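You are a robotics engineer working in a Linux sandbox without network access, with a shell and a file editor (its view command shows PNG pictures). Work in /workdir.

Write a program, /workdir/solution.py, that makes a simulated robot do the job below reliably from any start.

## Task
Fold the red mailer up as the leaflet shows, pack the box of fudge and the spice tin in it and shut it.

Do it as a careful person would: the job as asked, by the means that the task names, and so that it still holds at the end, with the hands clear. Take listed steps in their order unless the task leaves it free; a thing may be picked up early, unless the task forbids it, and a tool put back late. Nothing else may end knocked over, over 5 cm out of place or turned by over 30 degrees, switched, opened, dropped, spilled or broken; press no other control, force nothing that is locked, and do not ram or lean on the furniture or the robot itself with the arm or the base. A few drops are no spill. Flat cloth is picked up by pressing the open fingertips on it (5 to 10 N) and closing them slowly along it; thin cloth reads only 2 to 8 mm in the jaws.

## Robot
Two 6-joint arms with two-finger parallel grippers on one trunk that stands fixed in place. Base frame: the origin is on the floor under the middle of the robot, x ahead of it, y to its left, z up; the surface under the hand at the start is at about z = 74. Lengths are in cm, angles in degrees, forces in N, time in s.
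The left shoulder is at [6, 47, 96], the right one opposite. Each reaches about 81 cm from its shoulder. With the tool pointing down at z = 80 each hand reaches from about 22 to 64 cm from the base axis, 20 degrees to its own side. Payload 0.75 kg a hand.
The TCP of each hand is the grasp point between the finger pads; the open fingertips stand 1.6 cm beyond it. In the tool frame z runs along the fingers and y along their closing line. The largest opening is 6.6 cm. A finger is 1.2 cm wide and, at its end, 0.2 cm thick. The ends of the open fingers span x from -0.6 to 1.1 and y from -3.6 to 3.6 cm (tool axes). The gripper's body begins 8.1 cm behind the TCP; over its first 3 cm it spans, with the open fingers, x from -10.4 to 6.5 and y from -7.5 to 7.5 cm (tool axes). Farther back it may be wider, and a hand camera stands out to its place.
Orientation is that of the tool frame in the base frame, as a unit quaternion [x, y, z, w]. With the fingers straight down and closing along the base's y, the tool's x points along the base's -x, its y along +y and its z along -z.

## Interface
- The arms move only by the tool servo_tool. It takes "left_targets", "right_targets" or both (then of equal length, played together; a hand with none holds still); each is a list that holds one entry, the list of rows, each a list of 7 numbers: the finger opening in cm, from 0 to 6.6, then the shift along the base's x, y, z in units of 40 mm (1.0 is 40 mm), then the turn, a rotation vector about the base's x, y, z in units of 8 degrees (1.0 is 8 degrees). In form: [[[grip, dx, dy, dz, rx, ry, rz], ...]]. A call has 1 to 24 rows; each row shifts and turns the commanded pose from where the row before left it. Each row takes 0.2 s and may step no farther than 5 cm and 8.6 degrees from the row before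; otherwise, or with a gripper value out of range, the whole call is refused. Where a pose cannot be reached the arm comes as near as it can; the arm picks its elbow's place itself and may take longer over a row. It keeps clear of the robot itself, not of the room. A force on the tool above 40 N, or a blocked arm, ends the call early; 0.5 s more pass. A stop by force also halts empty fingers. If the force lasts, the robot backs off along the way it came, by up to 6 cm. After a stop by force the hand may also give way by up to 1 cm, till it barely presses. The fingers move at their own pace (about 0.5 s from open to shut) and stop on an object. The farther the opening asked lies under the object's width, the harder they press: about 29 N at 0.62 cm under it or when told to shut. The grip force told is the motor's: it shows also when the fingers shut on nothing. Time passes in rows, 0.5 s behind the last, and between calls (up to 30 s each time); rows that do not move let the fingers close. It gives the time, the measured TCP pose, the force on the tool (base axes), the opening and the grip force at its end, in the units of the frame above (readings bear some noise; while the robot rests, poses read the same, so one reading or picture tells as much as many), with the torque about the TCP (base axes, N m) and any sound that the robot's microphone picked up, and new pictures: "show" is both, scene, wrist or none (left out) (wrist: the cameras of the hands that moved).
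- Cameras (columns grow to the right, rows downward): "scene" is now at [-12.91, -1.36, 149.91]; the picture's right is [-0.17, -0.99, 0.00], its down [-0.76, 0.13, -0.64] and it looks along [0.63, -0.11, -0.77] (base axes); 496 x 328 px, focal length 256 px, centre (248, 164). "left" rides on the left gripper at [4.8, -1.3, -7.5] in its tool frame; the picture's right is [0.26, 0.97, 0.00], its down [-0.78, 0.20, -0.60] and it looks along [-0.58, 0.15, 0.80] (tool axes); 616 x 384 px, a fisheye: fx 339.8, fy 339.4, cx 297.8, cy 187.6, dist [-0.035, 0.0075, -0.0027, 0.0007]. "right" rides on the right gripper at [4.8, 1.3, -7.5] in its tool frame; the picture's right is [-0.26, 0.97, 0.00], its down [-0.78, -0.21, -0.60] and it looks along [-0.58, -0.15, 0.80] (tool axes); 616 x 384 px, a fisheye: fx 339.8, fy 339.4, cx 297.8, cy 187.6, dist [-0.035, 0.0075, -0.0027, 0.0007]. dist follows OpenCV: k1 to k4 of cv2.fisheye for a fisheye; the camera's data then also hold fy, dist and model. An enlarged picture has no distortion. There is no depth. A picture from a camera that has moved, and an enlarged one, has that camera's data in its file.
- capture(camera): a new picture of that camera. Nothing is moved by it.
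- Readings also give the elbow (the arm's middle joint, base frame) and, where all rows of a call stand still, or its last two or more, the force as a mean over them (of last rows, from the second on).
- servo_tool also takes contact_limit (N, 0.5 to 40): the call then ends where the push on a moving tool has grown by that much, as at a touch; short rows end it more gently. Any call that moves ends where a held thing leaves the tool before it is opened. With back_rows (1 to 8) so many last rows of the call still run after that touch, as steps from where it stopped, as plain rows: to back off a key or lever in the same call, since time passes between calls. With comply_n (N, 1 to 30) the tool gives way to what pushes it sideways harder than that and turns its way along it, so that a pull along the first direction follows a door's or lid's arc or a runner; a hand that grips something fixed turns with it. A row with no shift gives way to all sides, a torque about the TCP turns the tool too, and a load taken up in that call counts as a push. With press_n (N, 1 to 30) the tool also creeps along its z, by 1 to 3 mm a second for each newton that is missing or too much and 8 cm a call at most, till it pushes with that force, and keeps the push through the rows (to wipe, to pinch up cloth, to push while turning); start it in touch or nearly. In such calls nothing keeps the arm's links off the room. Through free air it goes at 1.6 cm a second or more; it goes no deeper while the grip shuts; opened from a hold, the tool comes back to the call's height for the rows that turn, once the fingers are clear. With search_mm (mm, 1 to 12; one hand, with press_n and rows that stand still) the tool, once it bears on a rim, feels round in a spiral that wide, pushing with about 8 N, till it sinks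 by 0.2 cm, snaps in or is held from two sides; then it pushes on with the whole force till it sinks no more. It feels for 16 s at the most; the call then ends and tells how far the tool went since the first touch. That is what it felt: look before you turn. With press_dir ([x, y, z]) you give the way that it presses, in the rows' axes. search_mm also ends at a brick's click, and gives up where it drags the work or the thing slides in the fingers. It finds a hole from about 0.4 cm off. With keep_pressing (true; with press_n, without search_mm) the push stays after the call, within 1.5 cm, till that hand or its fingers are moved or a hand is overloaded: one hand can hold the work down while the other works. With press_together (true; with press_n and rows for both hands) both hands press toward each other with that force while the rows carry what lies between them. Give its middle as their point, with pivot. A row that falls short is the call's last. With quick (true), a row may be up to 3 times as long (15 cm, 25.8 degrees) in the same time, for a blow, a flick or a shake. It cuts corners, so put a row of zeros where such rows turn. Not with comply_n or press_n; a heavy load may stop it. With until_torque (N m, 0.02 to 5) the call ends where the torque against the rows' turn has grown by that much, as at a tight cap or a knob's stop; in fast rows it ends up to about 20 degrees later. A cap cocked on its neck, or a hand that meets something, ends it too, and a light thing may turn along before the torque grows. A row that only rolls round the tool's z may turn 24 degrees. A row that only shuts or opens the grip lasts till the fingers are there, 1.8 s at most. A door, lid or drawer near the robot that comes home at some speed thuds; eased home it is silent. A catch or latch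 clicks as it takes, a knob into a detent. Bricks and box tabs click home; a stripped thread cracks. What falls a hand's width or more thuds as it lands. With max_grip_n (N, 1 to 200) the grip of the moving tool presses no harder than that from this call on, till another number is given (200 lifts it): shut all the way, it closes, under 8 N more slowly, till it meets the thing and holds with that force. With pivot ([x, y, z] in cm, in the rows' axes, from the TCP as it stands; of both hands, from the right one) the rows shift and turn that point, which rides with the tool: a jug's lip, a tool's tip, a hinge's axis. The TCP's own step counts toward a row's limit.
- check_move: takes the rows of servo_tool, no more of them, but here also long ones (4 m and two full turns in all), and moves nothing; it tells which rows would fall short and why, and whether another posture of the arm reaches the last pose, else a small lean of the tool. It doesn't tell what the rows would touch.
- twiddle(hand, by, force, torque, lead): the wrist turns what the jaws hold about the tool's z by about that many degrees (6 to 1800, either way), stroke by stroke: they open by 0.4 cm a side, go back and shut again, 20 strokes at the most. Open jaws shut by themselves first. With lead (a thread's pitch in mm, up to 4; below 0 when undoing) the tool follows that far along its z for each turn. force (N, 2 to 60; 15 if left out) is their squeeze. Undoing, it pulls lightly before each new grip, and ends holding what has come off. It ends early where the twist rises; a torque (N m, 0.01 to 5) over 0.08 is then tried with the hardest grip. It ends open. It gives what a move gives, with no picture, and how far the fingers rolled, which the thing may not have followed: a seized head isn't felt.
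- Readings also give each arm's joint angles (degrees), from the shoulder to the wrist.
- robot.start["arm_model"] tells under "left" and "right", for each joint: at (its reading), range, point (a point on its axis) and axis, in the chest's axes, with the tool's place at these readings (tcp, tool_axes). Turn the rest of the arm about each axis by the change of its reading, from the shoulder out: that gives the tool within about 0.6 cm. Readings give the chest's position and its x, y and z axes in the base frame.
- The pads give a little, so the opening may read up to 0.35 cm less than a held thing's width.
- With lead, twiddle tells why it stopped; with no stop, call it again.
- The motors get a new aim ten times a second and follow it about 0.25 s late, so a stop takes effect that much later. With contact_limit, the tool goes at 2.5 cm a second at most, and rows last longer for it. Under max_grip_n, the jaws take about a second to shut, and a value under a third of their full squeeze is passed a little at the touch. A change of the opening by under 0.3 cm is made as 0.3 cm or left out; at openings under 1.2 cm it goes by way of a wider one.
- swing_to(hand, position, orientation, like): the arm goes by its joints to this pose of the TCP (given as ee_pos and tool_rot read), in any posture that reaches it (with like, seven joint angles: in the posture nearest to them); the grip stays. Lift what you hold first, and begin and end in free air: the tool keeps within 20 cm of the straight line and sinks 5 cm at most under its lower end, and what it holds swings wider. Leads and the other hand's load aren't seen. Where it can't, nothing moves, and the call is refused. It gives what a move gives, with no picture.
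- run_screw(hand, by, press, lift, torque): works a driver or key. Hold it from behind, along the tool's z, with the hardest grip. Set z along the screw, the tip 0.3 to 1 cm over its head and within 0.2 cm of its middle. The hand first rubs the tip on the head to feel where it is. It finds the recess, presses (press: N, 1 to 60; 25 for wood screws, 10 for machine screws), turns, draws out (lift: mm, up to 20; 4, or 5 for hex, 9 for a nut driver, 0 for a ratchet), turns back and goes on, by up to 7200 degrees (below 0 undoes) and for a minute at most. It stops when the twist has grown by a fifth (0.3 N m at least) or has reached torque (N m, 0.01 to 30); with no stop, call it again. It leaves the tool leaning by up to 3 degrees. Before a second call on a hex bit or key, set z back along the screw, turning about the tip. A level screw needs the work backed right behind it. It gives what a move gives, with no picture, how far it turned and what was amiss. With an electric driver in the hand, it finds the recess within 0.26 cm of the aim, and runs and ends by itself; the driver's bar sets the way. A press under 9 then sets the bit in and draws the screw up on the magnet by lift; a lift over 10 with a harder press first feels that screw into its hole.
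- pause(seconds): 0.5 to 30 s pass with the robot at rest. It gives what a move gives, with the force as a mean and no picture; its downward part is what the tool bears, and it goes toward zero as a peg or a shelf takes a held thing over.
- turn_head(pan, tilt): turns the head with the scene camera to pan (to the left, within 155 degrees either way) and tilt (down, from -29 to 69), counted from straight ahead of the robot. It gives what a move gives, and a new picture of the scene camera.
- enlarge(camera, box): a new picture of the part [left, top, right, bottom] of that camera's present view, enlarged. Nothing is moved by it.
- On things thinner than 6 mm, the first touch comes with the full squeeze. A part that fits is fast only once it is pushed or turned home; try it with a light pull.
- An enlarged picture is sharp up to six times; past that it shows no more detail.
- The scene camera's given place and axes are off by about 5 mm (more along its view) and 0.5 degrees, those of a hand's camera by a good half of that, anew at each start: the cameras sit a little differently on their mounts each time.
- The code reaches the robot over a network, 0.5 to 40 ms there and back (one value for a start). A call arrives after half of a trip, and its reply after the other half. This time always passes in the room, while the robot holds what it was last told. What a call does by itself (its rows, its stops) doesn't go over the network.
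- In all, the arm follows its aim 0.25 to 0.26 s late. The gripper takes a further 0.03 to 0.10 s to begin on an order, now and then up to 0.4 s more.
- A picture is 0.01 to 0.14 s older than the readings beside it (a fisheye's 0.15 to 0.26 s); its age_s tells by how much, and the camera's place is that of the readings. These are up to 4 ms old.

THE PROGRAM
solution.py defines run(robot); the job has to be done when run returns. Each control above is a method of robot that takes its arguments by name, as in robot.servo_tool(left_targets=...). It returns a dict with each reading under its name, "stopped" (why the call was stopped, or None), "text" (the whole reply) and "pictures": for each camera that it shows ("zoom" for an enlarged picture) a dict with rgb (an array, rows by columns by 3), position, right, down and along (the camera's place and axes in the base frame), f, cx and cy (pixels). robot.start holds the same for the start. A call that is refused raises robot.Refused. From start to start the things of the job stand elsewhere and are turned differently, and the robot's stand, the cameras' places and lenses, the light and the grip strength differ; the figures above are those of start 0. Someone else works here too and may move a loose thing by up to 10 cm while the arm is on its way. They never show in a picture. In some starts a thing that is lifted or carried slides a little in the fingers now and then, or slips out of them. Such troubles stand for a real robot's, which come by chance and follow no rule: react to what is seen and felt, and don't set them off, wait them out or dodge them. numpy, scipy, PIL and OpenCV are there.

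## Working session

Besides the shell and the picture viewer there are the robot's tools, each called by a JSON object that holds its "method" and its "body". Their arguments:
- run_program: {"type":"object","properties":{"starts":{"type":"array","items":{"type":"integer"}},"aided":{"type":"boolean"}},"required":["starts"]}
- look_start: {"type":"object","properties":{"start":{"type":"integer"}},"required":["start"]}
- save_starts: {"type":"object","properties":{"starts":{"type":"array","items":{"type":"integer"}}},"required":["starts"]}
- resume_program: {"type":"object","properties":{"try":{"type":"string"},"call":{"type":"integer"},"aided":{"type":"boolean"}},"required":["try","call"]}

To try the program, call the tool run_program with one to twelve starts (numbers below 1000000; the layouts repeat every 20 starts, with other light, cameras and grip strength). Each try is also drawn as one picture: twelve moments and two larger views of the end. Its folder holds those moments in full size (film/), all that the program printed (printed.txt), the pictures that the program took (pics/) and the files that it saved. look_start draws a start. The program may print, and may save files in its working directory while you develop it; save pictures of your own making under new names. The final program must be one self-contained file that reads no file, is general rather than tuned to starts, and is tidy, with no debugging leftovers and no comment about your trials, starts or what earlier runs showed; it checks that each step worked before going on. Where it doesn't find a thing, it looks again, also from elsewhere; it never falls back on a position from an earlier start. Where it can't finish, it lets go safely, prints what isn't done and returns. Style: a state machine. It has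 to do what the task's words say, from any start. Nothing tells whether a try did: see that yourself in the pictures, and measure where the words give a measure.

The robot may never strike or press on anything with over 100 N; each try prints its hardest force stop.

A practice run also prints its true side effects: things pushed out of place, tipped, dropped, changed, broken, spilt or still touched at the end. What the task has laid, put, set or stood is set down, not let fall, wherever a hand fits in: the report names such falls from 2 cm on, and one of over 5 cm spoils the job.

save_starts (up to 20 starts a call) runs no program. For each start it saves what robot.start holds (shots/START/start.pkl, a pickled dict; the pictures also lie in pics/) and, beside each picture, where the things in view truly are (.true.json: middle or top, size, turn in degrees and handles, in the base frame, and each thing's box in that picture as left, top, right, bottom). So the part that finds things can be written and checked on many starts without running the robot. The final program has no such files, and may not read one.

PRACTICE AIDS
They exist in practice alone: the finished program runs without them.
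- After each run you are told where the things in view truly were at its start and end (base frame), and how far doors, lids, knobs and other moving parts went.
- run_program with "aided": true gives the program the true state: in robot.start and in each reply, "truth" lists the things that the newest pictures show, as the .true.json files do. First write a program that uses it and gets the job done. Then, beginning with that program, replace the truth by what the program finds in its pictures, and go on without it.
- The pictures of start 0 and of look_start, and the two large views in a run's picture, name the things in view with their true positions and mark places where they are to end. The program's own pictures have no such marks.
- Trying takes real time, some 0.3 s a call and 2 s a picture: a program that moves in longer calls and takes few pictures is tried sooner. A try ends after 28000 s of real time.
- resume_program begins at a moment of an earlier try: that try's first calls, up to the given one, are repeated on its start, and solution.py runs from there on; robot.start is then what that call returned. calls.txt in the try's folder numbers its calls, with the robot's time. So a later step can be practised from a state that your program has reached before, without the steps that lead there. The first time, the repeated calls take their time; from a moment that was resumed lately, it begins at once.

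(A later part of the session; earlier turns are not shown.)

```bash
cd /workdir; cat src/d_sight.py src/e_eyes.py
```

```text
# --------------------------------------------------------------------------
# Finding the blank, the free table and the things to pack
# --------------------------------------------------------------------------
CELL = 0.5
MAP_X, MAP_Y = np.arange(10, 90, CELL), np.arange(-55, 70, CELL)
TABLE_COLOUR = np.array([140.0, 168.0, 152.0])


def is_table(rgb):
    green = rgb[..., 1:2] / (rgb[..., ::2] + 1)
    return ((green > [1.11, 1.045]) & (green < [1.34, 1.35])).all(-1)


def is_cream(rgb):
    return (rgb[..., 0] > 0.93 * rgb[..., 1]) & (rgb[..., 0] < 1.35 * rgb[..., 1]) & (rgb[..., 1] > 100)


def is_blue(rgb):
    return (rgb[..., 2] > 1.22 * rgb[..., 1] + 6) & (rgb[..., 2] > 1.3 * rgb[..., 0])


def shade(rgb):
    """Hue and brightness, on scales that do not depend on the exposure."""
    logs = 100 * np.log(rgb + 8)
    return logs - logs[..., 1:2] * [1.0, 0.6, 1.0]


def top_view(camera, height=0.0):
    """The picture laid out on a level plane over the table, one pixel a map cell; unseen cells are NaN."""
    points = np.stack(np.meshgrid(MAP_X, MAP_Y, [TABLE + height], indexing="ij"), -1)[:, :, 0]
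    ahead = (points - camera["position"]) @ camera["along"] > 1.0
    return np.where(ahead[..., None], sample(camera["image"], project(camera, points)), np.nan)


def stamp(outlines, yaw, radius):
    """Some outlines, turned, as a square of map cells round their origin."""
    half = int(radius / CELL)
    fine = np.zeros((4 * (2 * half + 1),) * 2, np.uint8)
    for outline in outlines:
        cells = (np.array(outline) @ rot_z(yaw)[:2, :2].T / CELL + half + 0.5) * 4 - 0.5
        cv2.fillPoly(fine, [np.round(cells[:, ::-1] * 16).astype(np.int32)], 255, shift=4)
    return cv2.resize(fine, None, fx=0.25, fy=0.25, interpolation=cv2.INTER_AREA).astype("f4") / 255


def grown(cells, by):
    size = 2 * int(round(by / CELL)) + 1
    return cv2.dilate(cells, cv2.getStructuringElement(cv2.MORPH_ELLIPSE, (size, size)))


def overlap(cells, shape):
    """For each place of a stamp on the map, the sum of the cells below it."""
    return cv2.filter2D(np.nan_to_num(cells).astype("f4"), -1, shape, borderType=cv2.BORDER_CONSTANT)


def best_place(yaws, scores):
    """(score, x, y, yaw) at the peak of the maps scores(yaw)."""
    peaks = [(cv2.minMaxLoc(scores(yaw)), yaw) for yaw in yaws]
    (_, score, _, (column, row)), yaw = max(peaks, key=lambda peak: peak[0][1])
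    return score, MAP_X[row], MAP_Y[column], float(yaw)


def find_mailer(camera, mailer, turn):
    """Where on the table the mailer lies, turned by `turn` at most from how it was, or None."""
    view, eye = top_view(camera), camera["position"]
    red, other = is_red(view), is_backdrop(view)

    def scores(yaw):
        corners = Mailer(mailer.x, mailer.y, yaw, mailer.angles).corners()
        shadows = [eye + (points - eye) * (TABLE - eye[2]) / (points[:, 2:] - eye[2]) - mailer.at(0, 0) for points in corners]
        shape = stamp([shadow[:, :2] for shadow in shadows], 0, 36)
        return (overlap(red, 2 * shape - grown(shape, 2.5)) - overlap(other, shape)) / shape.sum()

    yaw = best_place(mailer.yaw + np.arange(-turn, turn + 1, 6), scores)[3]
    score, x, y, yaw = best_place(np.arange(yaw - 4, yaw + 5), scores)
    return Mailer(x, y, wrap(yaw + 90) - 90, mailer.angles) if score > 0.3 else None


def table_gains(picture, blank):
    """Factors that give the table round the blank its usual colour, or None."""
    points, _, normals = blank.edges(picture["position"], blank.silhouette(picture["position"]))
    colours = sample(picture["image"], project(picture, np.array([points + gap * normals for gap in (1.5, 3, 5)]))).reshape(-1, 3)
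    colours = colours[(colours[:, 1] > colours[:, 0]) & (colours[:, 1] > 70) & (colours[:, 1] < 250)]
    return TABLE_COLOUR / np.median(colours, 0) if len(colours) > 40 else None


Goods = namedtuple("Goods", "name outline width height squeeze colour")
FUDGE = Goods("box of fudge", ((4.9, 2.6), (-4.9, 2.6), (-4.9, -2.6), (4.9, -2.6)), 5.2, 1.9, 7.0, is_cream)
TIN = Goods("spice tin", tuple((2.8 * cosd(a), 2.8 * sind(a)) for a in range(0, 360, 10)), 5.6, 1.9, 12.0, is_blue)


class Item:
    """One of the goods, with its middle at p and its axes R; the fingers close along its y."""

    def __init__(self, goods, p, R):
        self.goods, self.p, self.R = goods, np.asarray(p, float), R

    @classmethod
    def lying(cls, goods, x, y, yaw):
        return cls(goods, [x, y, TABLE + goods.height / 2], rot_z(yaw))

    @property
    def yaw(self):
        return np.degrees(np.arctan2(self.R[1, 0], self.R[0, 0]))

    @property
    def corners(self):
        return self.p + np.pad(self.goods.outline, ((0, 0), (0, 1))) @ self.R.T

    def changed(self, x):
        """Shifted by x[:3] and turned by x[3:], both in its own axes."""
        return Item(self.goods, self.p + self.R @ x[:3], self.R @ from_rotvec(x[3:]))

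    def silhouette(self, eye):
        """Points, tangents and outward directions along the outline that an eye above sees, in the item's axes."""
        eye, rim = (eye - self.p) @ self.R, []
        for a, b, normal in outline_edges(self.goods.outline):
            facing = normal @ (eye[:2] - a) > 0
            count = max(1, int(np.linalg.norm(b - a) / 0.3))
            rim += [((*(a + (b - a) * f), self.goods.height * (0.5 - facing)), (*(b - a), 0), (*normal, -1.0 * facing))
                    for f in (np.arange(count) + 0.5) / count]
        return np.swapaxes(np.array(rim), 0, 1)


def disc(point, radius):
    return np.hypot(MAP_X[:, None] - point[0], MAP_Y - point[1]) < radius


def find_item(camera, goods, region):
    """Where one of the goods lies within some map cells, or None."""
    view = top_view(camera, 0.7 * goods.height)
    like, table = goods.colour(view), is_green(view) | is_red(view)
    hidden = ~(like | table) & ~(view.max(-1) > 95)
    _, labels, sizes, _ = cv2.connectedComponentsWithStats(like.astype(np.uint8), connectivity=4)
    large = like & (sizes[labels, cv2.CC_STAT_AREA] * CELL**2 > 160)

    def scores(yaw):
        shape = stamp([goods.outline], yaw, 9)
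        ring = grown(shape, 2.5) - grown(shape, 1.0)
        area = shape.sum() - 0.7 * np.minimum(overlap(hidden, shape), 0.5 * shape.sum())
        fill = overlap(like - 0.5 * large, shape) / area
        if goods is TIN:
            fill = np.minimum(fill + overlap(view.min(-1) > 130, stamp([np.array(goods.outline) * 0.7], 0, 9)) / area, 4 * fill)
        around = (0.4 * overlap(table, ring) - overlap(like, ring)) / ring.sum()
        return ((fill - overlap(table, shape) / area + around) * region).astype("f4")

    score, *place = best_place(range(0, 180, 8) if goods is FUDGE else [0], scores)
    SCORES.append((score, *place))  # dev
    return Item.lying(goods, *place) if score > (0.7 if goods is FUDGE else 0.55) else None


SCORES = []  # dev


def fit_item(camera, item, doubt):
    """The item moved so that its outline lies on the edges in a picture, or None."""
    x, like = np.zeros(6), item.goods.colour
    pixels = camera["f"] / np.linalg.norm(item.p - camera["position"])
    size = 2 * int(0.17 * pixels) + 1
    camera = {**camera, "image": cv2.morphologyEx(camera["image"], cv2.MORPH_CLOSE, cv2.getStructuringElement(cv2.MORPH_ELLIPSE, (size, size)))}

    def beyond(rgb):
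        return (~like(rgb) | (rgb[..., 1] < 120) & (rgb[..., 1] > rgb[..., 0])) & ~(is_hand(rgb) & (rgb[..., 2] > 0.92 * rgb[..., 1])) & ~is_blue(rgb)

    def misfit(y):
        seen = item.changed(y)
        return ((project(camera, seen.p + points[found] @ seen.R.T) - edge) * across).sum(1) / max(0.7, 0.15 * reach * pixels)

    for reach in [r for r in (1.6, 1.1, 0.7, 0.4, 0.25, 0.25) if r <= 1.6 * max(doubt[:3])]:
        seen = item.changed(x)
        points, tangents, outward = seen.silhouette(camera["position"])
        found, edge, across = find_edges(camera, seen.p + points @ seen.R.T, tangents @ seen.R.T, outward @ seen.R.T, int(np.clip(reach * pixels, 3, 60)),
                                         like, beyond, shade)
        if len(found) < 0.25 * len(points):
            return None
        x, _, errors = robust_fit(misfit, x, np.maximum(doubt, 1e-3), (1.5,))
    return item.changed(x) if np.median(np.abs(errors)) < 1.6 else None


def footprint(outlines):
    """The map cells below some outlines."""
    cells = np.zeros((len(MAP_X), len(MAP_Y)), np.uint8)
    for outline in outlines:
        cv2.fillPoly(cells, [np.round((np.asarray(outline)[:, 1::-1] - [MAP_Y[0], MAP_X[0]]) / CELL).astype(np.int32)], 1)
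    return cells


class Distances:
    """How far places lie outside some map cells; below 0 inside them."""

    def __init__(self, cells):
        outside, inside = (cv2.distanceTransform(np.pad(part.astype(np.uint8), 1, constant_values=edge), cv2.DIST_L2, 5)[1:-1, 1:-1]
                           for part, edge in ((cells == 0, 1), (cells > 0, 0)))
        self.values = CELL * np.minimum(outside - inside, 200)

    def __call__(self, points):
        cells = np.round((np.asarray(points)[..., :2] - [MAP_X[0], MAP_Y[0]]) / CELL).astype(int)
        return self.values[tuple(np.moveaxis(np.clip(cells, 0, np.array(self.values.shape) - 1), -1, 0))]


class Room:
    """The table top, and the things on it that must be left alone."""

    def __init__(self, camera, blank, items=()):
        view, below = top_view(camera), footprint(blank.corners())
        own = (grown(below, 1.0) | grown(footprint([item.corners for item in items]), 2.5)) > 0
        table = cv2.morphologyEx((is_table(view) | own).astype(np.uint8), cv2.MORPH_OPEN, np.ones((5, 5), np.uint8))
        labels = cv2.connectedComponents(table, connectivity=4)[1]
        table = (labels == np.bincount(labels[below > 0]).argmax()) & is_table(view) | (below > 0) & is_red(view)
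        self.past_edge = Distances(cv2.fillConvexPoly(np.zeros_like(below), cv2.convexHull(cv2.findNonZero(table.astype(np.uint8))), 1))
        other = ~(is_green(view) & (view[..., 1] > 1.1 * view[..., 0]) | own)
        things = other & ((self.past_edge.values < -1.0) | (view[..., 1] > 140) & (MAP_X[:, None] > 50))
        self.to_things = Distances(grown(cv2.morphologyEx(things.astype(np.uint8), cv2.MORPH_OPEN, np.ones((7, 7), np.uint8)), 1.0) & other)
        self.top = (self.past_edge.values < 0) & (MAP_X[:, None] < 76)

    def gap(self, points):
        """How far some points keep from the things on the table."""
        return float((self.to_things(points) + 0.15 * np.clip(points[:, 2] - TABLE, 0, 15)).min()) - CELL / 2


class Eyes:
    """The cameras, with their errors taken out."""

    def __init__(self, rig):
        self.rig = rig
        self.head = None
        self.shift = np.zeros(6)
        self.gains = dict.fromkeys(("scene", *HANDS), 1.0)

    def turn_head(self, pan, tilt):
        self.head, self.shift = smoothed(self.rig.call("turn_head", pan=pan, tilt=tilt)["pictures"]["scene"]), np.zeros(6)
        return self.head

    def scene(self):
        return shifted(smoothed(self.rig.call("capture", camera="scene")["pictures"]["scene"], self.gains["scene"]), self.shift)

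    def zoom(self, centre, radius):
        """An enlarged picture round a point."""
        camera, (rows, columns) = shifted(self.head, self.shift), self.head["rgb"].shape[:2]
        x, y = project(camera, centre)
        r = camera["f"] * radius / ((centre - camera["position"]) @ camera["along"])
        box = [max(0, x - 1.5 * r), max(0, y - r), min(columns, x + 1.5 * r), min(rows, y + r)]
        picture = self.rig.call("enlarge", camera="scene", box=[int(round(b)) for b in box])["pictures"]["zoom"]
        return shifted(smoothed(picture, self.gains["scene"]), self.shift)

    def hand(self, hand):
        picture = smoothed(self.rig.call("capture", camera=hand)["pictures"][hand], self.gains[hand])
        return self.rig[hand].camera(picture, self.rig[hand].q)

    def calibrate(self, blank, aside):
        """Look at the flat blank from several sides with both hands, which end at the poses `aside`; returns where it lies."""
        rig, centre = self.rig, blank.at(0, 2)
        self.shift, self.gains, views = np.zeros(6), dict.fromkeys(self.gains, 1.0), []
        for roll, inward, ahead, height in ((0, 0, 0, 90), (55, 0, 10, 86), (55, 25, -10, 88), (-35, 10, -15, 85), (-35, -15, 15, 89)):
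            goals = {}
            for hand in HANDS:
                s = -MIRROR[hand]
                R = rot_x(-s * inward) @ rot_y(ahead) @ rot_z(-s * roll) @ tool_frame(-UP, [0, 1, 0])
                p = np.array([centre[0] - 1 - 3 * (roll < 0), centre[1] + s * (16 if roll > 0 else 12), height])
                for _ in range(30):
                    if rig[hand].can_reach([(p, R, OPEN)], 6):
                        break
                    p = p + unit((np.array([36, 26 * s, height]) - p))
                goals[hand] = (p, R, OPEN)
            rig.travel(goals, settle=2, show="wrist")
            views += [(hand, rig[hand].q.copy(), smoothed(rig.reply["pictures"][hand])) for hand in HANDS]
        rig.travel(aside)
        views.append(("scene", None, self.zoom(blank.at(0, 7), 24)))
        blank, self.shift, good = calibrate(rig, views, blank)
        print("   calibration", good)  # dev
        if min(good["left"], good["right"]) < 3 or not good["scene"]:
            raise Trouble("could not calibrate the cameras on the blank")
        for name in self.gains:
            gains = [table_gains(picture if name == "scene" else rig[name].camera(picture, q), blank) for own, q, picture in views if own == name]
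            self.gains[name] = np.median([g for g in gains if g is not None] or [np.ones(3)], 0)
        return blank

    def follow_mailer(self, mailer, hands, slack, loose):
        """Where the mailer is now; each hand that looks also corrects its own place."""
        cameras = [self.zoom(mailer.at(0, 5, 2), 20)] + [self.hand(hand) for hand in hands]
        if mismatch(mailer, cameras[0]) > 0.12:
            print("   mismatch", f1(mismatch(mailer, cameras[0]), 2))  # dev
            found = find_mailer(self.scene(), mailer, 36)
            if found is None:
                raise Trouble("lost sight of the mailer")
            if mismatch(found, cameras[0]) < mismatch(mailer, cameras[0]) - 0.04:
                mailer, slack, cameras[0] = found, 1.2, self.zoom(found.at(0, 5, 2), 20)
        for name, doubt in loose.items():
            if doubt > 6:
                mailer = scan(mailer, cameras, name, 2.5 * doubt)
        doubts = [[0.03] * 6] + [[0.2] * 3 + [0.15] * 3] * len(hands)
        mailer, shifts, counts = track(mailer, cameras, doubts, slack, {name: min(doubt, 6) for name, doubt in loose.items()})
        for hand, camera, shift, count in zip(hands, cameras[1:], shifts[1:], counts[1:]):
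            arm = self.rig[hand]
            if count >= 25:
                arm.base = arm.base + shift[:3] + np.cross(np.radians(shift[3:]), arm.tips - camera["position"])
        self.last = (shifts, counts, mismatch(mailer, cameras[0]))  # dev
        return mailer
```

```bash
cd /workdir; cat src/h_moves.py src/j_pack.py
```

```text
# --------------------------------------------------------------------------
# Getting the hands to the mailer, holding it and moving it about
# --------------------------------------------------------------------------
ASIDE = {hand: (np.array([27.0, -50.0 * s, 97.0]), tool_frame(-UP, [0, 1, 0]), OPEN) for hand, s in MIRROR.items()}


class Moves:
    """What both hands do at every stage."""

    def __init__(self, rig):
        self.rig, self.eyes = rig, Eyes(rig)
        self.mailer = self.room = self.plan = None

    def expect(self, angles):
        self.mailer = self.mailer.changed(angles=angles)

    def look(self, *hands, slack=0.8, loose=()):
        """Bring the mailer's place and its loose creases up to date; with little slack it must not have moved far."""
        before = self.mailer
        self.mailer = self.eyes.follow_mailer(before, hands, slack, dict(loose))
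        if slack < 1.0 and apart(before, self.mailer) > 4.0:
            raise Trouble("the mailer is not where it was")

    def rest_pose(self, hand):
        s = -MIRROR[hand]
        return np.array([31.0, 5.0 + 27.0 * s, 95.0]), hand_frame([0, 0, 0], [1, 0, 0], [0, -s, 0]), self.rig[hand].grip

    def rise(self, *hands, height=84.0, **options):
        """Up until the fingertips are at a height: straight, or slanting as little as the other hand and the arms' reach allow."""
        low = [self.rig[hand] for hand in hands if self.rig[hand].tips[2] < height - 0.5]
        for ahead, aside in ((0, 0), (0, 0.15), (0.2, 0.15), (0, 0.4), (0.4, 0.4), (0, 0.8)) if low else ():
            ways = {arm.hand: through([arm.pose, moved(arm.pose, (height - arm.tips[2]) * np.array([ahead, -aside * MIRROR[arm.hand], 1.0]))], 2.5) for arm in low}
            if not self.rig.hindrance(ways):
                self.rig.follow(ways, free=True, **options)
                return
        if low:
            raise Trouble("found no way up for the hands")

    def leeway(self, pose, other):
        """How far a hand keeps from the other hand, the robot's platform, the mailer and the things on the table."""
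        return min(hands_gap(pose, other), platform_gap(pose), self.mailer.clearance([pose]), self.room.gap(hand_cloud(pose)))

    def route(self, hand, goal, other=None):
        """A way through free air, straight by the joints or round by some roomy poses."""
        arm, other = self.rig[hand], other or self.rig[OTHER[hand]].pose
        start, s = arm.target, MIRROR[hand]
        need = min(1.5, self.leeway(start, other) - 0.3, self.leeway(goal, other) - 0.3)
        floor = min((p + R @ TIP)[2] for p, R, _ in (start, goal)) - 1.0
        shifts = np.array([(0, 0, 0), (0, 0, 4), (0, 0, 8), (-1, -7 * s, 3), (-2, -14 * s, 6), (-7, 0, 4), (-14, 0, 6), (-4, 7 * s, 4)], float)
        poses = [moved(end, shift) for end in (start, goal) for shift in shifts] + [self.rest_pose(hand)]
        last, rest = len(shifts), len(poses) - 1

        @lru_cache(maxsize=None)
        def leg(a, b):
            if a == b:
                return []
            if b == last or arm.can_reach([poses[b]]):
                way = arm.joint_way(poses[b], poses[a])
                if all(self.leeway(pose, other) > need and (pose[0] + pose[1] @ TIP)[2] > floor for pose in way):
                    return way
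            return None

        chains = [(0, a, *middle, last + b, last) for a in range(last) for b in range(last) for middle in ((), (rest,))]
        for chain in sorted(chains, key=lambda chain: sum(np.linalg.norm(poses[a][0] - poses[b][0]) + 2 * (a != b) for a, b in zip(chain, chain[1:]))):
            if all(leg(a, b) is not None for a, b in zip(chain, chain[1:])):
                return [pose for a, b in zip(chain, chain[1:]) for pose in leg(a, b)]
        raise Trouble(f"found no free way for the {hand} hand")

    def travel(self, goals):
        """Move hands through free air, together where their ways keep apart."""
        if len(goals) == 2:
            try:
                ways = {hand: self.route(hand, goals[hand], goals[OTHER[hand]]) for hand in HANDS}
            except Trouble:
                ways = None
            if ways and min(hands_gap(*[way[min(k, len(way) - 1)] for way in ways.values()]) for k in range(max(map(len, ways.values())))) > 2:
                self.rig.follow(ways, free=True)
                return
        for hand in sorted(goals, key=lambda hand: -hands_gap(goals[hand], self.rig[OTHER[hand]].pose)):
            self.rig.follow({hand: self.route(hand, goals[hand])}, free=True)

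    def withdraw(self, *hands):
        self.rise(*hands)
        goals = {hand: self.rest_pose(hand) for hand in hands}
        self.travel({hand: goal for hand, goal in goals.items() if steps_between(self.rig[hand].pose, goal, 2.0, 8.0) > 1})

    def come_down(self, poses, above=0.7, height=83.0):
        """Bring hands from above to a little over some poses."""
        self.travel({hand: moved(pose, UP * max(above + 1, height - (pose[0] + pose[1] @ TIP)[2])) for hand, pose in poses.items()})
        for gap, step in ((above + 1, 2.5), (above, 0.6)):
            self.rig.follow({hand: through([self.rig[hand].target, moved(pose, UP * gap)], step) for hand, pose in poses.items()}, free=True)

    def push_down(self, hand, force, **options):
        """Push straight down; the soft arm needs a command that slants toward its shoulder for that."""
        return self.rig.press(hand, force, unit(-UP + 0.3 * toward_shoulder(hand, self.rig[hand].tips)), **options)

    def hold_down(self, hand, force):
        """From a light touch, build up a push that lasts."""
        for _ in range(3):
            if not (self.push_down(hand, force / 2, rows=4) or self.push_down(hand, force, keep_pressing=True)):
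                return
        raise Trouble(f"the {hand} hand could not hold the mailer down")

    def touch(self, hand):
        """Lower the fingertips onto flat card, and correct the hand's own height by that."""
        arm = self.rig[hand]
        for _ in range(3):
            self.push_down(hand, 4)
            R = arm.pose[1]
            error = TABLE + CARD - (arm.tips[2] - 0.5 * abs(R[2, 0]) - (arm.width / 2 + 0.1) * abs(R[2, 1]))
            print("   touch", hand, f1(error, 2))  # dev
            if error > -0.9:
                arm.base[2] += min(error, 0.8)
                return
        raise Trouble(f"something is in the way of the {hand} fingertips")

    def let_go(self, hand, opening=None, height=84.0):
        """Take the load off a hand, open it and lift it clear."""
        arm = self.rig[hand]
        if arm.force[2] > 12:
            self.push_down(hand, 3)
        if opening is not None:
            self.rig.follow({hand: [moved(arm.target, 0, opening)]}, settle=3, max_grip_n=200)
        self.rise(hand, height=height)

    def pin(self, pin):
        """Hold the base down with shut fingertips."""
        self.come_down({pin.hand: pinning(self.mailer, pin)}, above=0.5)
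        self.touch(pin.hand)
        self.hold_down(pin.hand, 21)
        self.note("pinned")

    def clamp(self, hand):
        """Pinch what stands between the fingers, with their tips pressed on the base."""
        self.push_down(hand, 4)
        self.rig[hand].grip = SHUT
        self.push_down(hand, 5, rows=8, max_grip_n=200)
        self.hold_down(hand, 18)
        self.note("clamped")

    def check_pinch(self, hand, what, layers):
        if not layers * CARD - 0.2 < self.rig[hand].width < layers * CARD + 0.45:
            raise Trouble(f"the {hand} hand missed {what}")

    def carry(self, hands, stage):
        """Slide the mailer to a stage's place with the hands that pinch it."""
        m, goal = self.mailer, self.plan.places[stage]
        if apart(m, goal) < 0.6:
            return
        holds = [(hand, self.rig[hand].target) for hand in hands]
        places = self.plan.way(m, goal, holds)
        ways = {hand: [carried(pose, m, place) for place in places[1:]] for hand, pose in holds}
        for free in set(HANDS) - set(hands):
            if min(hands_gap(pose, self.rig[free].pose) for pose in ways[OTHER[free]]) < 1.5:
                self.withdraw(free)
        self.rig.follow(ways, settle=2)
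        self.mailer = places[-1]
        self.note("carried")

    def slide_ways(self, places):
        """A way for a fingertip of each hand on flat card, along as many of some places as the hands can follow."""
        m, options = places[0], {hand: [] for hand in HANDS}
        spots = [("base", 0, 0), ("lid", 0, 17), ("flap", 0, 25)] + [(f"{name} {side}", s * u, v) for side, s in SIDES.items()
                                                                     for name, u, v in (("outer", 12, 0), ("inner", 19, 0), ("wing", 10.5, 17.5))]
        panels = m.panel_poses()
        for name, *spot in spots + [("base", -5.5, 0.5), ("base", 5.5, 0.5)]:
            points = [place.at(*spot, CARD) for place in places]
            for hand in HANDS if panels[name][0][2, 2] > 0.998 else ():
                for lean, turn in ((0, 0), (15, 0), (30, 0), (42, 0), (0, 45), (15, 45), (30, 45)):
                    poses = [tips_at(point, hand_frame(lean * back, np.cross(UP, camera), camera))
                             for point in points for back in [toward_shoulder(hand, point)] for camera in [rot_z(-MIRROR[hand] * turn) @ back]]
                    count = next((k for k, (point, pose) in enumerate(zip(points, poses)) if self.room.past_edge(point) > -1.0
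                                  or self.room.gap(hand_cloud(pose)) < 1.5 or not self.rig[hand].can_reach([pose, moved(pose, 9 * UP)], 5)), len(poses))
                    if count > 2 and m.clearance([poses[0], poses[0]]) > 1.0:
                        options[hand].append((40.0 * count / len(poses) - 0.1 * lean - 0.02 * turn, spot, poses[:count]))
        pairs = sorted(((min(a[0], b[0]) + 0.6 * min(np.hypot(*np.subtract(a[1], b[1])), 32), a[2], b[2])
                        for a in options["left"] for b in options["right"]), key=lambda pair: -pair[0])
        for _, left, right in pairs:
            both = list(zip(left, right))
            if all(a[0][1] > b[0][1] and hands_gap(a, b) > 2.5 for a, b in both[::4] + both[-1:]):
                return {"left": left[:len(both)], "right": right[:len(both)]}
        raise Trouble("found no way to slide the blank")

    def slide(self, goal):
        """Slide the blank toward a place with a fingertip of each hand on it."""
        rig, ways = self.rig, self.slide_ways(self.plan.way(self.mailer, goal))
        self.come_down({hand: ways[hand][0] for hand in HANDS}, above=1.5)
        self.look()
        rig.follow({hand: through([rig[hand].target, moved(ways[hand][0], 0.5 * UP)], 0.6) for hand in HANDS}, free=True)
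        for hand in HANDS:
            self.touch(hand)
            self.push_down(hand, 9)
        before = np.array([rig[hand].tips for hand in HANDS])
        ways = {hand: [moved(pose, UP * (rig[hand].tips[2] - TABLE - CARD)) for pose in ways[hand][1:]] for hand in HANDS}
        for _ in range(4):
            rig.follow(ways, settle=1, press_n=9, press_dir=[0.0, 0.0, -1.0])
            self.note("sliding")
            if max(np.linalg.norm((ways[hand][-1][0] - rig[hand].pose[0])[:2]) for hand in HANDS) < 0.3:
                break
            ways = {hand: through([rig[hand].pose, ways[hand][-1]], 0.5) for hand in HANDS}
        after = np.array([rig[hand].tips for hand in HANDS])
        turn = wrap(np.degrees(np.angle(complex(*(after[0] - after[1])[:2]) / complex(*(before[0] - before[1])[:2]))))
        centre = after.mean(0) + rot_z(turn) @ (self.mailer.at(0, 0) - before.mean(0))
        self.mailer = Mailer(centre[0], centre[1], self.mailer.yaw + turn, self.mailer.angles)
        self.withdraw(*HANDS)

    def move_box(self, stage):
        """Take the box by a finished side wall and slide it to a stage's place."""
        m = self.mailer
        for side, hand in HAND_OF.items():
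            pose = wall_pinch(m, side, 4.0, 3.0)
            ends = [pose, carried(pose, m, self.plan.places[stage])]
            if m.angles["inner " + side] > 80 and self.rig[hand].can_reach(ends + [moved(end, 6 * UP) for end in ends]):
                self.come_down({hand: pose}, above=0.0, height=84.0)
                self.rig.follow({hand: [moved(pose, 0, SHUT)]}, settle=4, max_grip_n=200)
                self.check_pinch(hand, "the side wall", 3)
                self.carry([hand], stage)
                self.let_go(hand, 3.0)
                self.withdraw(hand)
                return
        raise Trouble("cannot reach the box to move it")

    def bring(self, stage):
        """See to it that the mailer lies where a stage can be done."""
        for _ in range(6):
            if self.plan.suits(stage, self.mailer):
                return
            self.withdraw(*HANDS)
            if self.mailer.angles["inner L"] > 80:
                self.move_box(stage)
            else:
                self.slide(self.plan.places[stage])
            self.look(slack=1.5)
        raise Trouble("could not bring the mailer into reach")


# --------------------------------------------------------------------------
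# Picking the goods up and setting them down
# --------------------------------------------------------------------------
Grasp = namedtuple("Grasp", "hand item pitch")


def item_points(item):
    outline = np.array([a + (b - a) * f for a, b, _ in outline_edges(item.goods.outline)
                        for f in np.arange(0, 1, 1 / np.ceil(np.linalg.norm(b - a)))])
    return item.p + np.concatenate([np.c_[outline, np.full(len(outline), z * item.goods.height)] for z in (-0.5, 0.5)]) @ item.R.T


def holding(held, goal, unpitch=0.0):
    """The hand's pose that brings a held item to a goal."""
    R = goal.R @ rot_y(unpitch) @ held.R.T
    return goal.p - R @ held.p, R, SHUT


def from_shoulder(hand, point):
    return np.linalg.norm((point - SHOULDER[hand])[..., :2], axis=-1)


class Packing(Moves):
    """Moves on the fudge and the tin."""

    def __init__(self, rig):
        super().__init__(rig)
        self.items, self.carrier = {}, None

    def others(self, item):
        return [other for goods, other in self.items.items() if goods is not item.goods]

    def sight(self, goods, near, radius):
        """Look for one of the goods round a point with the scene camera."""
        camera = self.eyes.zoom(np.array([*near[:2], TABLE]), radius + 6)
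        item = find_item(camera, goods, disc(near, radius))
        return item and (fit_item(camera, item, [0.8, 0.8, 0, 0, 0, 8]) or item)

    def search(self, wanted):
        """Search the table for some goods with the scene camera, the hands aside, and then with the hands' cameras."""
        raised = {hand: moved(pose, [2.0, 20.0 * MIRROR[hand], 8.0]) for hand, pose in ASIDE.items()}
        for poses, cameras in ((ASIDE, ["scene"]), (raised, ["scene", *HANDS])):
            self.rig.travel(poses)
            for name in cameras:
                camera = self.eyes.zoom(np.array([38.0, 0.0, TABLE]), 42) if name == "scene" else self.eyes.hand(name)
                for goods in wanted:
                    item = find_item(camera, goods, self.room.top)
                    item = item and (self.sight(goods, item.p, 5.0) or (item if name in HANDS else None))
                    print("   search", name, goods.name, item and (f1(item.p), f1(item.yaw)))  # dev
                    if item:
                        self.items[goods] = item
                wanted = [goods for goods in wanted if goods not in self.items]
                if not wanted:
                    return
        raise Trouble("did not find the " + " or the ".join(goods.name for goods in wanted))

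    def sight_from(self, hand, item, radius):
        """Look for an item with a hand's camera, which also tells the hand's height; the item's turn changes as little as it can."""
        camera = self.eyes.hand(hand)
        seen = fit_item(camera, find_item(camera, item.goods, disc(item.p, radius)) or item, [0.8, 0.8, 0.6, 0, 0, 8])
        if seen is None:
            raise Trouble(f"the {item.goods.name} is not where it was")
        self.rig[hand].base[2] += item.p[2] - seen.p[2]
        print("   height corrected by", f1(item.p[2] - seen.p[2], 2))  # dev
        return Item.lying(item.goods, *seen.p[:2], item.yaw + (wrap(seen.yaw - item.yaw, 180) if item.goods is FUDGE else 0))

    def finger_room(self, hand, item, pitch):
        """How far a hand that takes an item keeps from everything else; below 0 where it cannot reach."""
        pose = grasp_at(item, pitch)
        if not self.rig[hand].can_reach([pose, moved(pose, 4 * UP), moved(pose, 9 * UP)], 4):
            return -1.0
        return min([self.mailer.clearance([pose, moved(pose, 5 * UP)]) - 1.0, self.room.gap(hand_cloud(pose)) - 0.5]
                   + [distance_to_hand(item_points(other), pose) for other in self.others(item)])

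    def plan_grasp(self, item, hands=HANDS, pitches=(PITCH, 20.0, 27.0, 33.0, 38.0)):
        """The best way to take an item, which is turned to suit it, or None."""
        options = []
        for hand in hands:
            for turn in range(0, 360, 180 if item.goods is FUDGE else 15):
                turned = item.changed(np.array([0, 0, 0, 0, 0, turn]))
                for pitch in pitches:
                    room = self.finger_room(hand, turned, pitch)
                    if room > 0.3:
                        ease = joint_margin(self.rig[hand].joints(*grasp_at(turned, pitch)[:2]))
                        options.append((min(room, 2.0) + min(ease, 30) / 20 - pitch / 7, Grasp(hand, turned, pitch)))
                        break
        return max(options, key=lambda option: option[0])[1] if options else None

    def lies_safely(self, item, keep_out=None):
        """Whether an item would lie well on the table, clear of the other one and of some map cells."""
        points = item_points(item)
        return (self.room.past_edge(points).max() < -2.0 and self.room.gap(points) > 2.5 and (keep_out is None or keep_out(points).min() > 3.0)
                and all(np.linalg.norm(points[:, None] - item_points(other), axis=-1).min() > 3.5 for other in self.others(item)))

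    def find_spot(self, grasp, taker, pitches, keep_out=None):
        """The nearest place to set a grasped item down from which the hand `taker` can take it again, or None."""
        hand, item, pitch = grasp
        spots = np.stack(np.meshgrid(MAP_X[::4], MAP_Y[::4], [TABLE]), -1).reshape(-1, 3)
        spots = spots[(self.room.past_edge(spots) < -4.5) & (from_shoulder(hand, spots) < 60) & (from_shoulder(taker, spots) < 59)]
        for spot in sorted(spots, key=lambda spot: np.linalg.norm(spot - item.p)):
            away = np.degrees(np.arctan2(*(spot - SHOULDER[hand])[1::-1]))
            for turn in (0, 30, -30, 60, -60):
                placed = Item.lying(item.goods, *spot[:2], away + turn)
                if self.lies_safely(placed, keep_out) and self.finger_room(hand, placed, pitch) > 1.5 and self.plan_grasp(placed, [taker], pitches):
                    return placed
        return None

    def holds(self, hand, goods):
        return abs(self.rig[hand].width - goods.width + 0.1) < 0.5

    def pick(self, grasp):
        """Take an item off the table; returns it in the tool's axes. Its place is forgotten until it is set down."""
        hand, item, pitch = grasp
        rig, arm = self.rig, self.rig[hand]
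        del self.items[item.goods]
        self.withdraw(OTHER[hand])
        self.come_down({hand: grasp_at(item, pitch)}, above=5.5)
        for radius in (6.0, 1.5, 1.5):
            item = self.sight_from(hand, item, radius)
            off = grasp_at(item, pitch)[0] - arm.pose[0]
            print("   seen", f1(item.p, 2), f1(item.yaw), "off", f1(off, 2))  # dev
            if radius < 2 and abs(off @ item.R[:, 1]) < 0.25:
                break
            rig.line(hand, moved(grasp_at(item, pitch), 2.6 * UP), free=True, settle=1)
        rig.line(hand, moved(grasp_at(item, pitch), 0.5 * UP), step=0.5, free=True)
        self.push_down(hand, 3)
        self.note("on table")
        if arm.tips[2] > TABLE + 1.3:
            raise Trouble(f"a finger came down on the {item.goods.name}")
        rig.line(hand, moved(arm.pose, 0.25 * UP), free=True)
        rig.follow({hand: [moved(arm.target, 0, SHUT)]}, settle=8, max_grip_n=item.goods.squeeze)
        self.note("gripped")
        if not self.holds(hand, item.goods):
            raise Trouble(f"the fingers missed the {item.goods.name}")
        p, R, _ = arm.pose
        held = Item(item.goods, [(item.p - p) @ R[:, 0], 0.0, PAD[2]], R.T @ item.R)
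        self.carrier = hand
        rig.line(hand, moved(arm.target, 1.5 * UP), moved(arm.target, 3.2 * UP), free=True, carrying=True)
        return held

    def in_hand(self, hand, held):
        """The held item's place in the tool's axes as the hand's camera shows it."""
        camera = in_axes(self.eyes.hand(hand), *self.rig[hand].pose[:2])
        if not self.holds(hand, held.goods):
            raise Trouble(f"the {held.goods.name} slipped out of the fingers")
        seen = fit_item(camera, held, [0.7, 0.1, 0.3, 1.0, 7.0, 1.5])
        print("   in hand", f1(held.p, 2), "->", seen and (f1(seen.p, 2), f1(to_rotvec(held.R.T @ seen.R))))  # dev
        return seen or held

    def set_down(self, hand, *way):
        """Lower a held item along some poses and then till it rests, and let go."""
        rig, arm = self.rig, self.rig[hand]
        if way:
            rig.line(hand, *way, step=0.6, carrying=True)
        self.push_down(hand, 3)
        self.note("set down")
        self.carrier = None
        rig.follow({hand: [moved(arm.target, 0, min(OPEN, arm.width + 0.8))]}, settle=3, max_grip_n=200)

    def transfer(self, grasp, spot):
        """Take an item, carry it low over the table and set it down at a spot."""
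        hand = grasp.hand
        held = self.pick(grasp)
        pose = holding(held, spot)
        self.rig.follow({hand: self.route(hand, moved(pose, 3.4 * UP))}, free=True, carrying=True)
        if not self.holds(hand, spot.goods):
            raise Trouble(f"the {spot.goods.name} slipped out of the fingers")
        self.set_down(hand, moved(pose, 0.6 * UP))
        self.items[spot.goods] = spot
        self.let_go(hand, OPEN)
        self.note("transferred")

    def draw_near(self, item):
        """Hook two fingertips behind an item that lies too far off to take, and draw it within reach."""
        hand = min(HANDS, key=lambda hand: from_shoulder(hand, item.p))
        back, margin = toward_shoulder(hand, item.p), min(-self.room.past_edge(item.p), 6.0) - 0.5
        for length in (4.0, 6.0, 8.0, 10.0, 12.0, 15.0):
            for turn in (0, 15, -15, 30, -30, 45, -45):
                way = rot_z(turn) @ back
                end = Item(item.goods, item.p + length * way, item.R)
                R = hand_frame(38 * back, np.cross(UP, way), back)
                behind = tips_at(item.p - 0.15 * UP - (((item.p - item.corners) @ way).max() + 2.0) * way, R, 3.0)
                if (from_shoulder(hand, end.p) < (58.0 if item.goods is FUDGE else 63.0) and -self.room.past_edge(end.p) > margin
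                        and self.rig[hand].can_reach([behind, moved(behind, 8 * UP)]) and self.room.gap(hand_cloud(behind)) > 0.3
                        and all(np.linalg.norm(other.p - end.p) > 10.0 for other in self.others(item))):
                    del self.items[item.goods]
                    self.withdraw(OTHER[hand])
                    self.come_down({hand: behind}, above=0.3, height=82.0)
                    self.rig.line(hand, moved(behind, (length + 1.2) * way), moved(behind, length * way), step=0.5)
                    self.note("drawn")
                    self.withdraw(hand)
                    self.search([item.goods])
                    return
        raise Trouble(f"the {item.goods.name} is out of reach")

    def shift(self, item, keep_out):
        """One step toward having an item clear of some map cells and easy to take: straight there, or by way of the other hand."""
        grasps = sorted(filter(None, (self.plan_grasp(item, [hand]) for hand in HANDS)), key=lambda grasp: grasp.pitch)
        options = [(grasp, grasp.hand, [PITCH], keep_out) for grasp in grasps] + [(grasp, OTHER[grasp.hand], [PITCH, 20.0], None) for grasp in grasps]
        for grasp, *wish in options:
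            spot = self.find_spot(grasp, *wish)
            if spot:
                print("   shift", item.goods.name, grasp.hand, grasp.pitch, f1(item.p), "to", f1(spot.p), f1(spot.yaw), "for", wish[0])  # dev
                return self.transfer(grasp, spot)
        return self.draw_near(item)

    def pack(self, grasp):
        """Take an item, carry it over the side wall and set it down in the box."""
        hand, goods = grasp.hand, grasp.item.goods
        rig, arm, (U, V, _) = self.rig, self.rig[hand], self.mailer.axes.T
        held = self.in_hand(hand, self.pick(grasp))
        unpitch = next((a for a in (0, 5, 10, 15, 20, 25) for pose in [holding(held, packed(self.mailer, goods), a)]
                        if arm.can_reach([pose, moved(pose, 7 * UP)]) and pose[1][:, 2] @ V < sind(19)), 0)

        def over(back, height):
            return moved(holding(held, packed(self.mailer, goods, back), unpitch), height * UP)

        beside = moved(over(2.0, 7.3), (17 * MIRROR[hand] - PACKED[goods][0]) * U)
        rig.follow({hand: self.route(hand, beside)}, free=True, carrying=True)
        rig.line(hand, over(2.0, 7.3), step=2.0, free=True, carrying=True)
        self.look(hand, loose={"lid": 4, "back": 1.5})
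        held = self.in_hand(hand, held)
        self.set_down(hand, over(0.0, 7.3), over(0.0, 0.3), moved(over(0.0, 0.2), -0.6 * U * (goods is TIN)))
        inward = np.sign(PACKED[goods][2]) * U
        rig.line(hand, moved(arm.pose, 3.0 * UP + 0.45 * inward), moved(arm.pose, 8.5 * UP + 1.2 * inward - V), free=True)
        self.note("packed")
```

```bash
cd /workdir; cat src/l_job.py src/k_lid.py
```

```text
# --------------------------------------------------------------------------
# The job as a state machine
# --------------------------------------------------------------------------
ATTEMPTS = 4
STANDING = {"lid": 4, "back": 1.5}


class Job(Folding, Packing, Closing):
    """Each state starts and ends with the hands free, checks its own result and names the next state."""

    def survey(self):
        """find the mailer and the goods"""
        for pan in (3, 28, -22):
            blank = find_mailer(self.eyes.turn_head(pan, 54), Mailer(35, 10, -90), 180)
            if blank:
                break
        else:
            raise Trouble("did not find the mailer")
        self.mailer = self.eyes.calibrate(blank, ASIDE)
        view = self.eyes.scene()
        self.room, self.items = Room(view, self.mailer), {}
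        self.search([FUDGE, TIN])
        self.room = Room(view, self.mailer, self.items.values())
        self.plan = Plan(self.rig, self.room)
        return self.clear_table

    def find_goods(self):
        missing = [goods for goods in PACKED if goods not in self.items]
        if missing:
            self.withdraw(*HANDS)
            self.search(missing)

    def clear_table(self):
        """set the goods aside"""
        self.find_goods()
        keep_out = Distances(self.plan.swept(self.mailer))
        for _ in range(9):
            in_the_way = [item for item in self.items.values() if keep_out(item_points(item)).min() < 1.0]
            if not in_the_way:
                self.withdraw(*HANDS)
                self.look(slack=1.5)
                return self.front_wall
            self.shift(min(in_the_way, key=lambda item: from_shoulder("left", item.p)), keep_out)
        raise Trouble("could not make room for the mailer")

    def front_wall(self):
        """fold the front wall up"""
        self.bring("front wall")
        self.pin(FRONT_PINS[0])
        self.pry("right", FRONT_EDGE)
        self.let_go("left")
        self.look(slack=1.2, loose={"front": 8})
        self.pin(FRONT_PINS[1])
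        self.crease("right", FRONT_WALL, FRONT_CREASE, 30)
        self.expect({"front ear L": -12.0, "front ear R": -12.0})
        self.let_go("left")
        self.withdraw("left")
        self.look(slack=1.2, loose={"front": 12, "front ear L": 5, "front ear R": 5})
        if self.mailer.angles["front"] < 60:
            raise Trouble("the front wall did not stay up")
        self.expect({"front": FRONT_REST})
        return self.front_ears

    def front_ears(self):
        """fold the front ears in"""
        if not self.rig["right"].can_reach(front_pinch(self.mailer, "R")):
            self.bring("left front ear")
        self.pinch_front_wall("R")
        self.carry(["right"], "left front ear")
        self.look(slack=1.2)
        self.fold_front_ear("L")
        self.look(loose={"front ear L": 10})
        self.pinch_front_wall("L")
        self.release_front_wall("R")
        self.carry(["left"], "right front ear")
        self.look(slack=1.2)
        self.fold_front_ear("R")
        self.carry(["left"], "back ears")
        self.release_front_wall("L")
        self.withdraw(*HANDS)
        self.look(slack=1.2, loose={"front ear L": 5, "front ear R": 10})
        if min(self.mailer.angles["front ear " + side] for side in SIDES) < 75:
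            raise Trouble("a front ear did not stay in")
        return self.back_ears

    def back_ears(self):
        """fold the back ears in"""
        for side, hand in reversed(HAND_OF.items()):
            fold = BACK_EARS[side]
            if self.mailer.angles[fold.name] < 75:
                self.bring("back ears")
                self.pin(EAR_PINS[side])
                self.pry(hand, fold)
                self.crease(hand, fold, EAR_CREASE, 3)
                self.let_go(OTHER[hand])
                self.withdraw(*HANDS)
                self.look(slack=1.2, loose={fold.name: 10})
                if self.mailer.angles[fold.name] < 75:
                    raise Trouble("a back ear did not stay in")
        return self.left_side

    def left_side(self):
        """fold the back wall and the left wall"""
        if self.mailer.angles["back"] < 25:
            self.bring("back ears")
            self.pinch_back_ears(FIRST_PINCHES)
            self.turn_back_wall(HANDS, BACK_HALFWAY, 8, BACK_HALFWAY + 1)
            self.carry(HANDS, "left side")
            self.let_go("left", 2.4)
            self.look(slack=1.2, loose={"back": 4})
        else:
            self.bring("left side")
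        self.pinch_back_ears({"L": SECOND_PINCH})
        self.let_go("right", 2.4)
        self.come_down({"right": astride(self.mailer, "R", CARD, 3.0, 0.4)}, above=0.5)
        self.push_down("right", 4)
        self.hold_down("right", 18)
        self.note("astride")
        self.turn_back_wall(["left"], 89, 1.3, 64)
        self.clamp_ears()
        self.let_go("left", 2.4, 88.0)
        self.expect({"back ear L": 93.0})
        heard = self.rig.clicks
        self.raise_side("L")
        self.roll_side("L")
        self.seat_wall("L", heard)
        self.let_go("right", 2.4)
        self.let_go("left", 2.4)
        self.withdraw(*HANDS)
        self.look(slack=1.5, loose=STANDING)
        return self.right_side

    def right_side(self):
        """fold the right wall"""
        self.bring("right side")
        self.come_down({"left": wall_pinch(self.mailer, "L", 0.8, 2.6)}, above=0.3, height=84.0)
        self.rig.line("left", wall_pinch(self.mailer, "L", 0.8, 1.5), step=0.3)
        self.clamp("left")
        self.check_pinch("left", "the left wall", 3)
        heard = self.rig.clicks
        self.raise_side("R")
        self.roll_side("R")
        self.let_go("left", 2.4)
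        self.seat_wall("R", heard)
        self.let_go("right", 2.4)
        self.withdraw(*HANDS)
        self.look(slack=1.5, loose=STANDING)
        return self.pack_goods

    def in_box(self, item):
        return (np.abs((item.p - self.mailer.at(0, 0)) @ self.mailer.axes)[:2] < [7.0, 4.0]).all()

    def pack_goods(self):
        """pack the fudge and the tin"""
        self.find_goods()
        for _ in range(12):
            waiting = [self.items[goods] for goods in PACKED if not self.in_box(self.items[goods])]
            if not waiting:
                return self.shut_lid
            ready = [hand for hand in HANDS if self.plan.suits("pack " + hand, self.mailer)]
            grasp = self.plan_grasp(waiting[0], ready, (PITCH, 20.0)) or self.plan_grasp(waiting[0], HANDS, (PITCH, 20.0))
            if grasp is None:
                self.shift(waiting[0], Distances(grown(footprint(self.mailer.corners()), 6.0)))
                continue
            if grasp.hand not in ready:
                inside = {goods: self.mailer.axes.T @ (item.p - self.mailer.at(0, 0)) for goods, item in self.items.items() if self.in_box(item)}
                self.bring("pack " + grasp.hand)
                self.items.update({goods: Item(goods, self.mailer.at(*spot), self.items[goods].R) for goods, spot in inside.items()})
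                continue
            goods = grasp.item.goods
            self.pack(grasp)
            self.withdraw(grasp.hand)
            self.look(slack=1.2, loose=STANDING)
            self.items[goods] = packed(self.mailer, goods)
        raise Trouble("could not pack the goods")

    def shut_lid(self):
        """fold the wings and the flap in and shut the lid"""
        self.bring("lid")
        self.expect({"back": 90.0, "lid": 0.0})
        self.hold_lid("L")
        self.look()
        self.fold_wing("R")
        self.leave_lid("L", (-1.8, 2.0, 4.0), (8.0, 2.0, 4.0))
        self.look()
        self.fold_wing("L")
        self.leave_lid("L", *LEAVING)
        self.look()
        self.fold_flap()
        self.leave_lid("R", *LEAVING)
        self.look()
        self.hold_wall_top()
        self.lower_lid()
        self.let_go("right")
        self.withdraw("right")
        return self.press_home

    def press_home(self):
        """press the lid home"""
        self.look(slack=1.2)
        self.press_lid()
        self.see_lid()
        self.withdraw(*HANDS)
        if self.mailer.angles["lid"] < 84:
            raise Trouble("the lid did not stay down")
        return None

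    def let_everything_go(self):
        """Set down what is carried, open the fingers and take the hands away."""
        if self.carrier and self.rig[self.carrier].width > 3.0:
            self.push_down(self.carrier, 3, rows=24)
            self.set_down(self.carrier)
        self.carrier = None
        for hand in HANDS:
            self.let_go(hand, min(OPEN, self.rig[hand].width + 1.6), 86.0)
        if self.room:
            self.withdraw(*HANDS)

    def recover(self):
        """After a trouble: free the hands and see how things lie now."""
        try:
            self.let_everything_go()
            if self.room:
                self.look(slack=2.0, loose={name: 8 for name, angle in self.mailer.angles.items() if 0 < angle and abs(angle - 90) > 1.5})
        except Trouble as trouble:
            print(f"Trouble while letting go: {trouble}.")

    def run(self):
        state, failures = self.survey, 0
        while state:
            try:
                state, failures = state(), 0
            except Trouble as trouble:
                print(f"Trouble at '{state.__doc__}': {trouble}.")
                failures += 1
                self.recover()
                if failures == ATTEMPTS:
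                    print(f"Not done: {state.__doc__}, and all that follows.")
                    return
        print("The mailer is folded, packed and shut.")


def run(robot):
    Job(Rig(robot)).run()


# --------------------------------------------------------------------------
# Shutting the lid
# --------------------------------------------------------------------------
class Closing(Moves):
    """Moves on the lid, its wings and its flap."""

    def hold_lid(self, side):
        """Pinch the standing lid from the side, over its flat wing."""
        hand = HAND_OF[side]
        ready, near, *hold = wing_sweep(self.mailer, side, ((8.5, 2.5, 5.0), (-1.8, 2.5, 5.0), (-1.8, 0.8, 1.6), (-1.8, 0.0, SHUT)))
        self.travel({hand: ready})
        self.rig.line(hand, near, step=1.5, free=True)
        self.rig.line(hand, *hold, step=0.5, settle=4, max_grip_n=200)
        self.note("lid held")
        self.check_pinch(hand, "the lid", 1)

    def fold_wing(self, side):
        """Sweep a wing over and pinch it to the lid."""
        hand = HAND_OF[side]
        ready, *sweep = wing_sweep(self.mailer, side, ((8.0, -2.8, 1.5), *SWEEP))
        self.travel({hand: ready})
        self.rig.line(hand, sweep[0], step=1.5, free=True)
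        self.rig.follow({hand: through(sweep[:-1], 0.8)})
        self.rig.line(hand, sweep[-1], step=0.5, settle=3, max_grip_n=200)
        self.note("wing pinched")
        self.check_pinch(hand, "the wing", 2)
        self.expect({"wing " + side: 170.0})

    def leave_lid(self, side, *steps):
        self.rig.line(HAND_OF[side], *wing_sweep(self.mailer, side, steps), step=0.9, free=True)
        self.expect({"wing " + side: min(self.mailer.angles["wing " + side], 94.0)})
        self.note("lid left")

    def fold_flap(self):
        """With the lid held: sweep the flap over and keep it and the lid in a wedge."""
        beside, *sweep = flap_sweep(self.mailer)
        self.travel({"left": beside})
        self.rig.line("left", sweep[0], step=1.5, free=True)
        for part in (sweep[:4], sweep[3:5], sweep[4:], [sweep[-1], wedge(self.mailer, self.mailer.angles["lid"])]):
            self.rig.follow({"left": through(part, 0.8)}, settle=1)
        self.expect({"flap": FLAP_ANGLE - 3})
        self.note("flap")

    def hold_wall_top(self):
        self.come_down({"right": wall_top(self.mailer)}, above=0.5)
        self.rig.press("right", 4)
        self.rig.press("right", 15, keep_pressing=True)
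        self.note("wall top held")

    def tuck_flap(self):
        """Lower the lid in the wedge till the flap is behind the front wall; returns by how much the command leads the hand."""
        m, lead = self.mailer, np.zeros(3)
        self.rig.follow({"left": [wedge(m, angle) for angle in range(4, 41, 4)]})
        for flap in FLAP_ANGLE + np.array([0, 4, 8]):
            for angles in (range(42, 49, 3), range(51, 59, 2), range(59, TUCKED + 1, 2)):
                self.rig.follow({"left": [moved(wedge(m, angle, flap), lead) for angle in angles]}, settle=1)
                lead = self.rig.insist("left", wedge(m, angles[-1], flap), lead)
                print("   lead", f1(lead, 2))  # dev
                self.note("lowering")
            if np.linalg.norm(wedge(m, TUCKED, flap)[0] - self.rig["left"].pose[0]) < 0.5:
                return lead
            self.rig.follow({"left": [wedge(m, angle, flap) for angle in range(TUCKED - 3, 39, -3)]})
            lead = np.zeros(3)
        raise Trouble("something keeps the lid from going down")

    def lower_lid(self):
        """Tuck the flap in, let it go, and push the lid on down with the rear fingertip."""
        m, lead = self.mailer, self.tuck_flap()
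        for steps in (((TUCKED, 5.5, -12, 5.6), (TUCKED + 3, 6.0, -6)), ((80, 6.4, 0), (88, 6.8, 6))):
            self.rig.line("left", *[moved(on_lid(m, *step), lead * UP) for step in steps], step=0.5)
            self.note("shutting")
        self.rise("left", height=TABLE + 10.5)
        self.expect({"lid": 85.0, "flap": 92.0, "wing L": 90.0, "wing R": 90.0})

    def press_lid(self):
        """Press the lid home near its front edge."""
        arm = self.rig["left"]
        self.come_down({"left": lid_front(self.mailer)}, above=2.2, height=85.0)
        self.rig.line("left", moved(arm.target, -2.0 * UP), step=0.3)
        self.push_down("left", 6)
        self.push_down("left", 14, rows=10)
        self.rig.call("pause", seconds=15)
        self.note("pressed")
        self.let_go("left")
        self.expect({"lid": 90.0, "flap": 90.0})

    def see_lid(self):
        """Find the lid's and the flap's angle in a view from the side."""
        self.rise("left", height=88.0)
        self.travel({"left": side_view(self.mailer)})
        options = [self.mailer.changed(angles={"lid": lid, "flap": flap}) for lid in range(90, 0, -3) for flap in ((92, 55) if lid < 70 else (92,))]
        self.mailer = best_match(options, [self.eyes.hand("left")])
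        self.note(f"lid seen {self.mailer.angles['lid']} {self.mailer.angles['flap']}")
```

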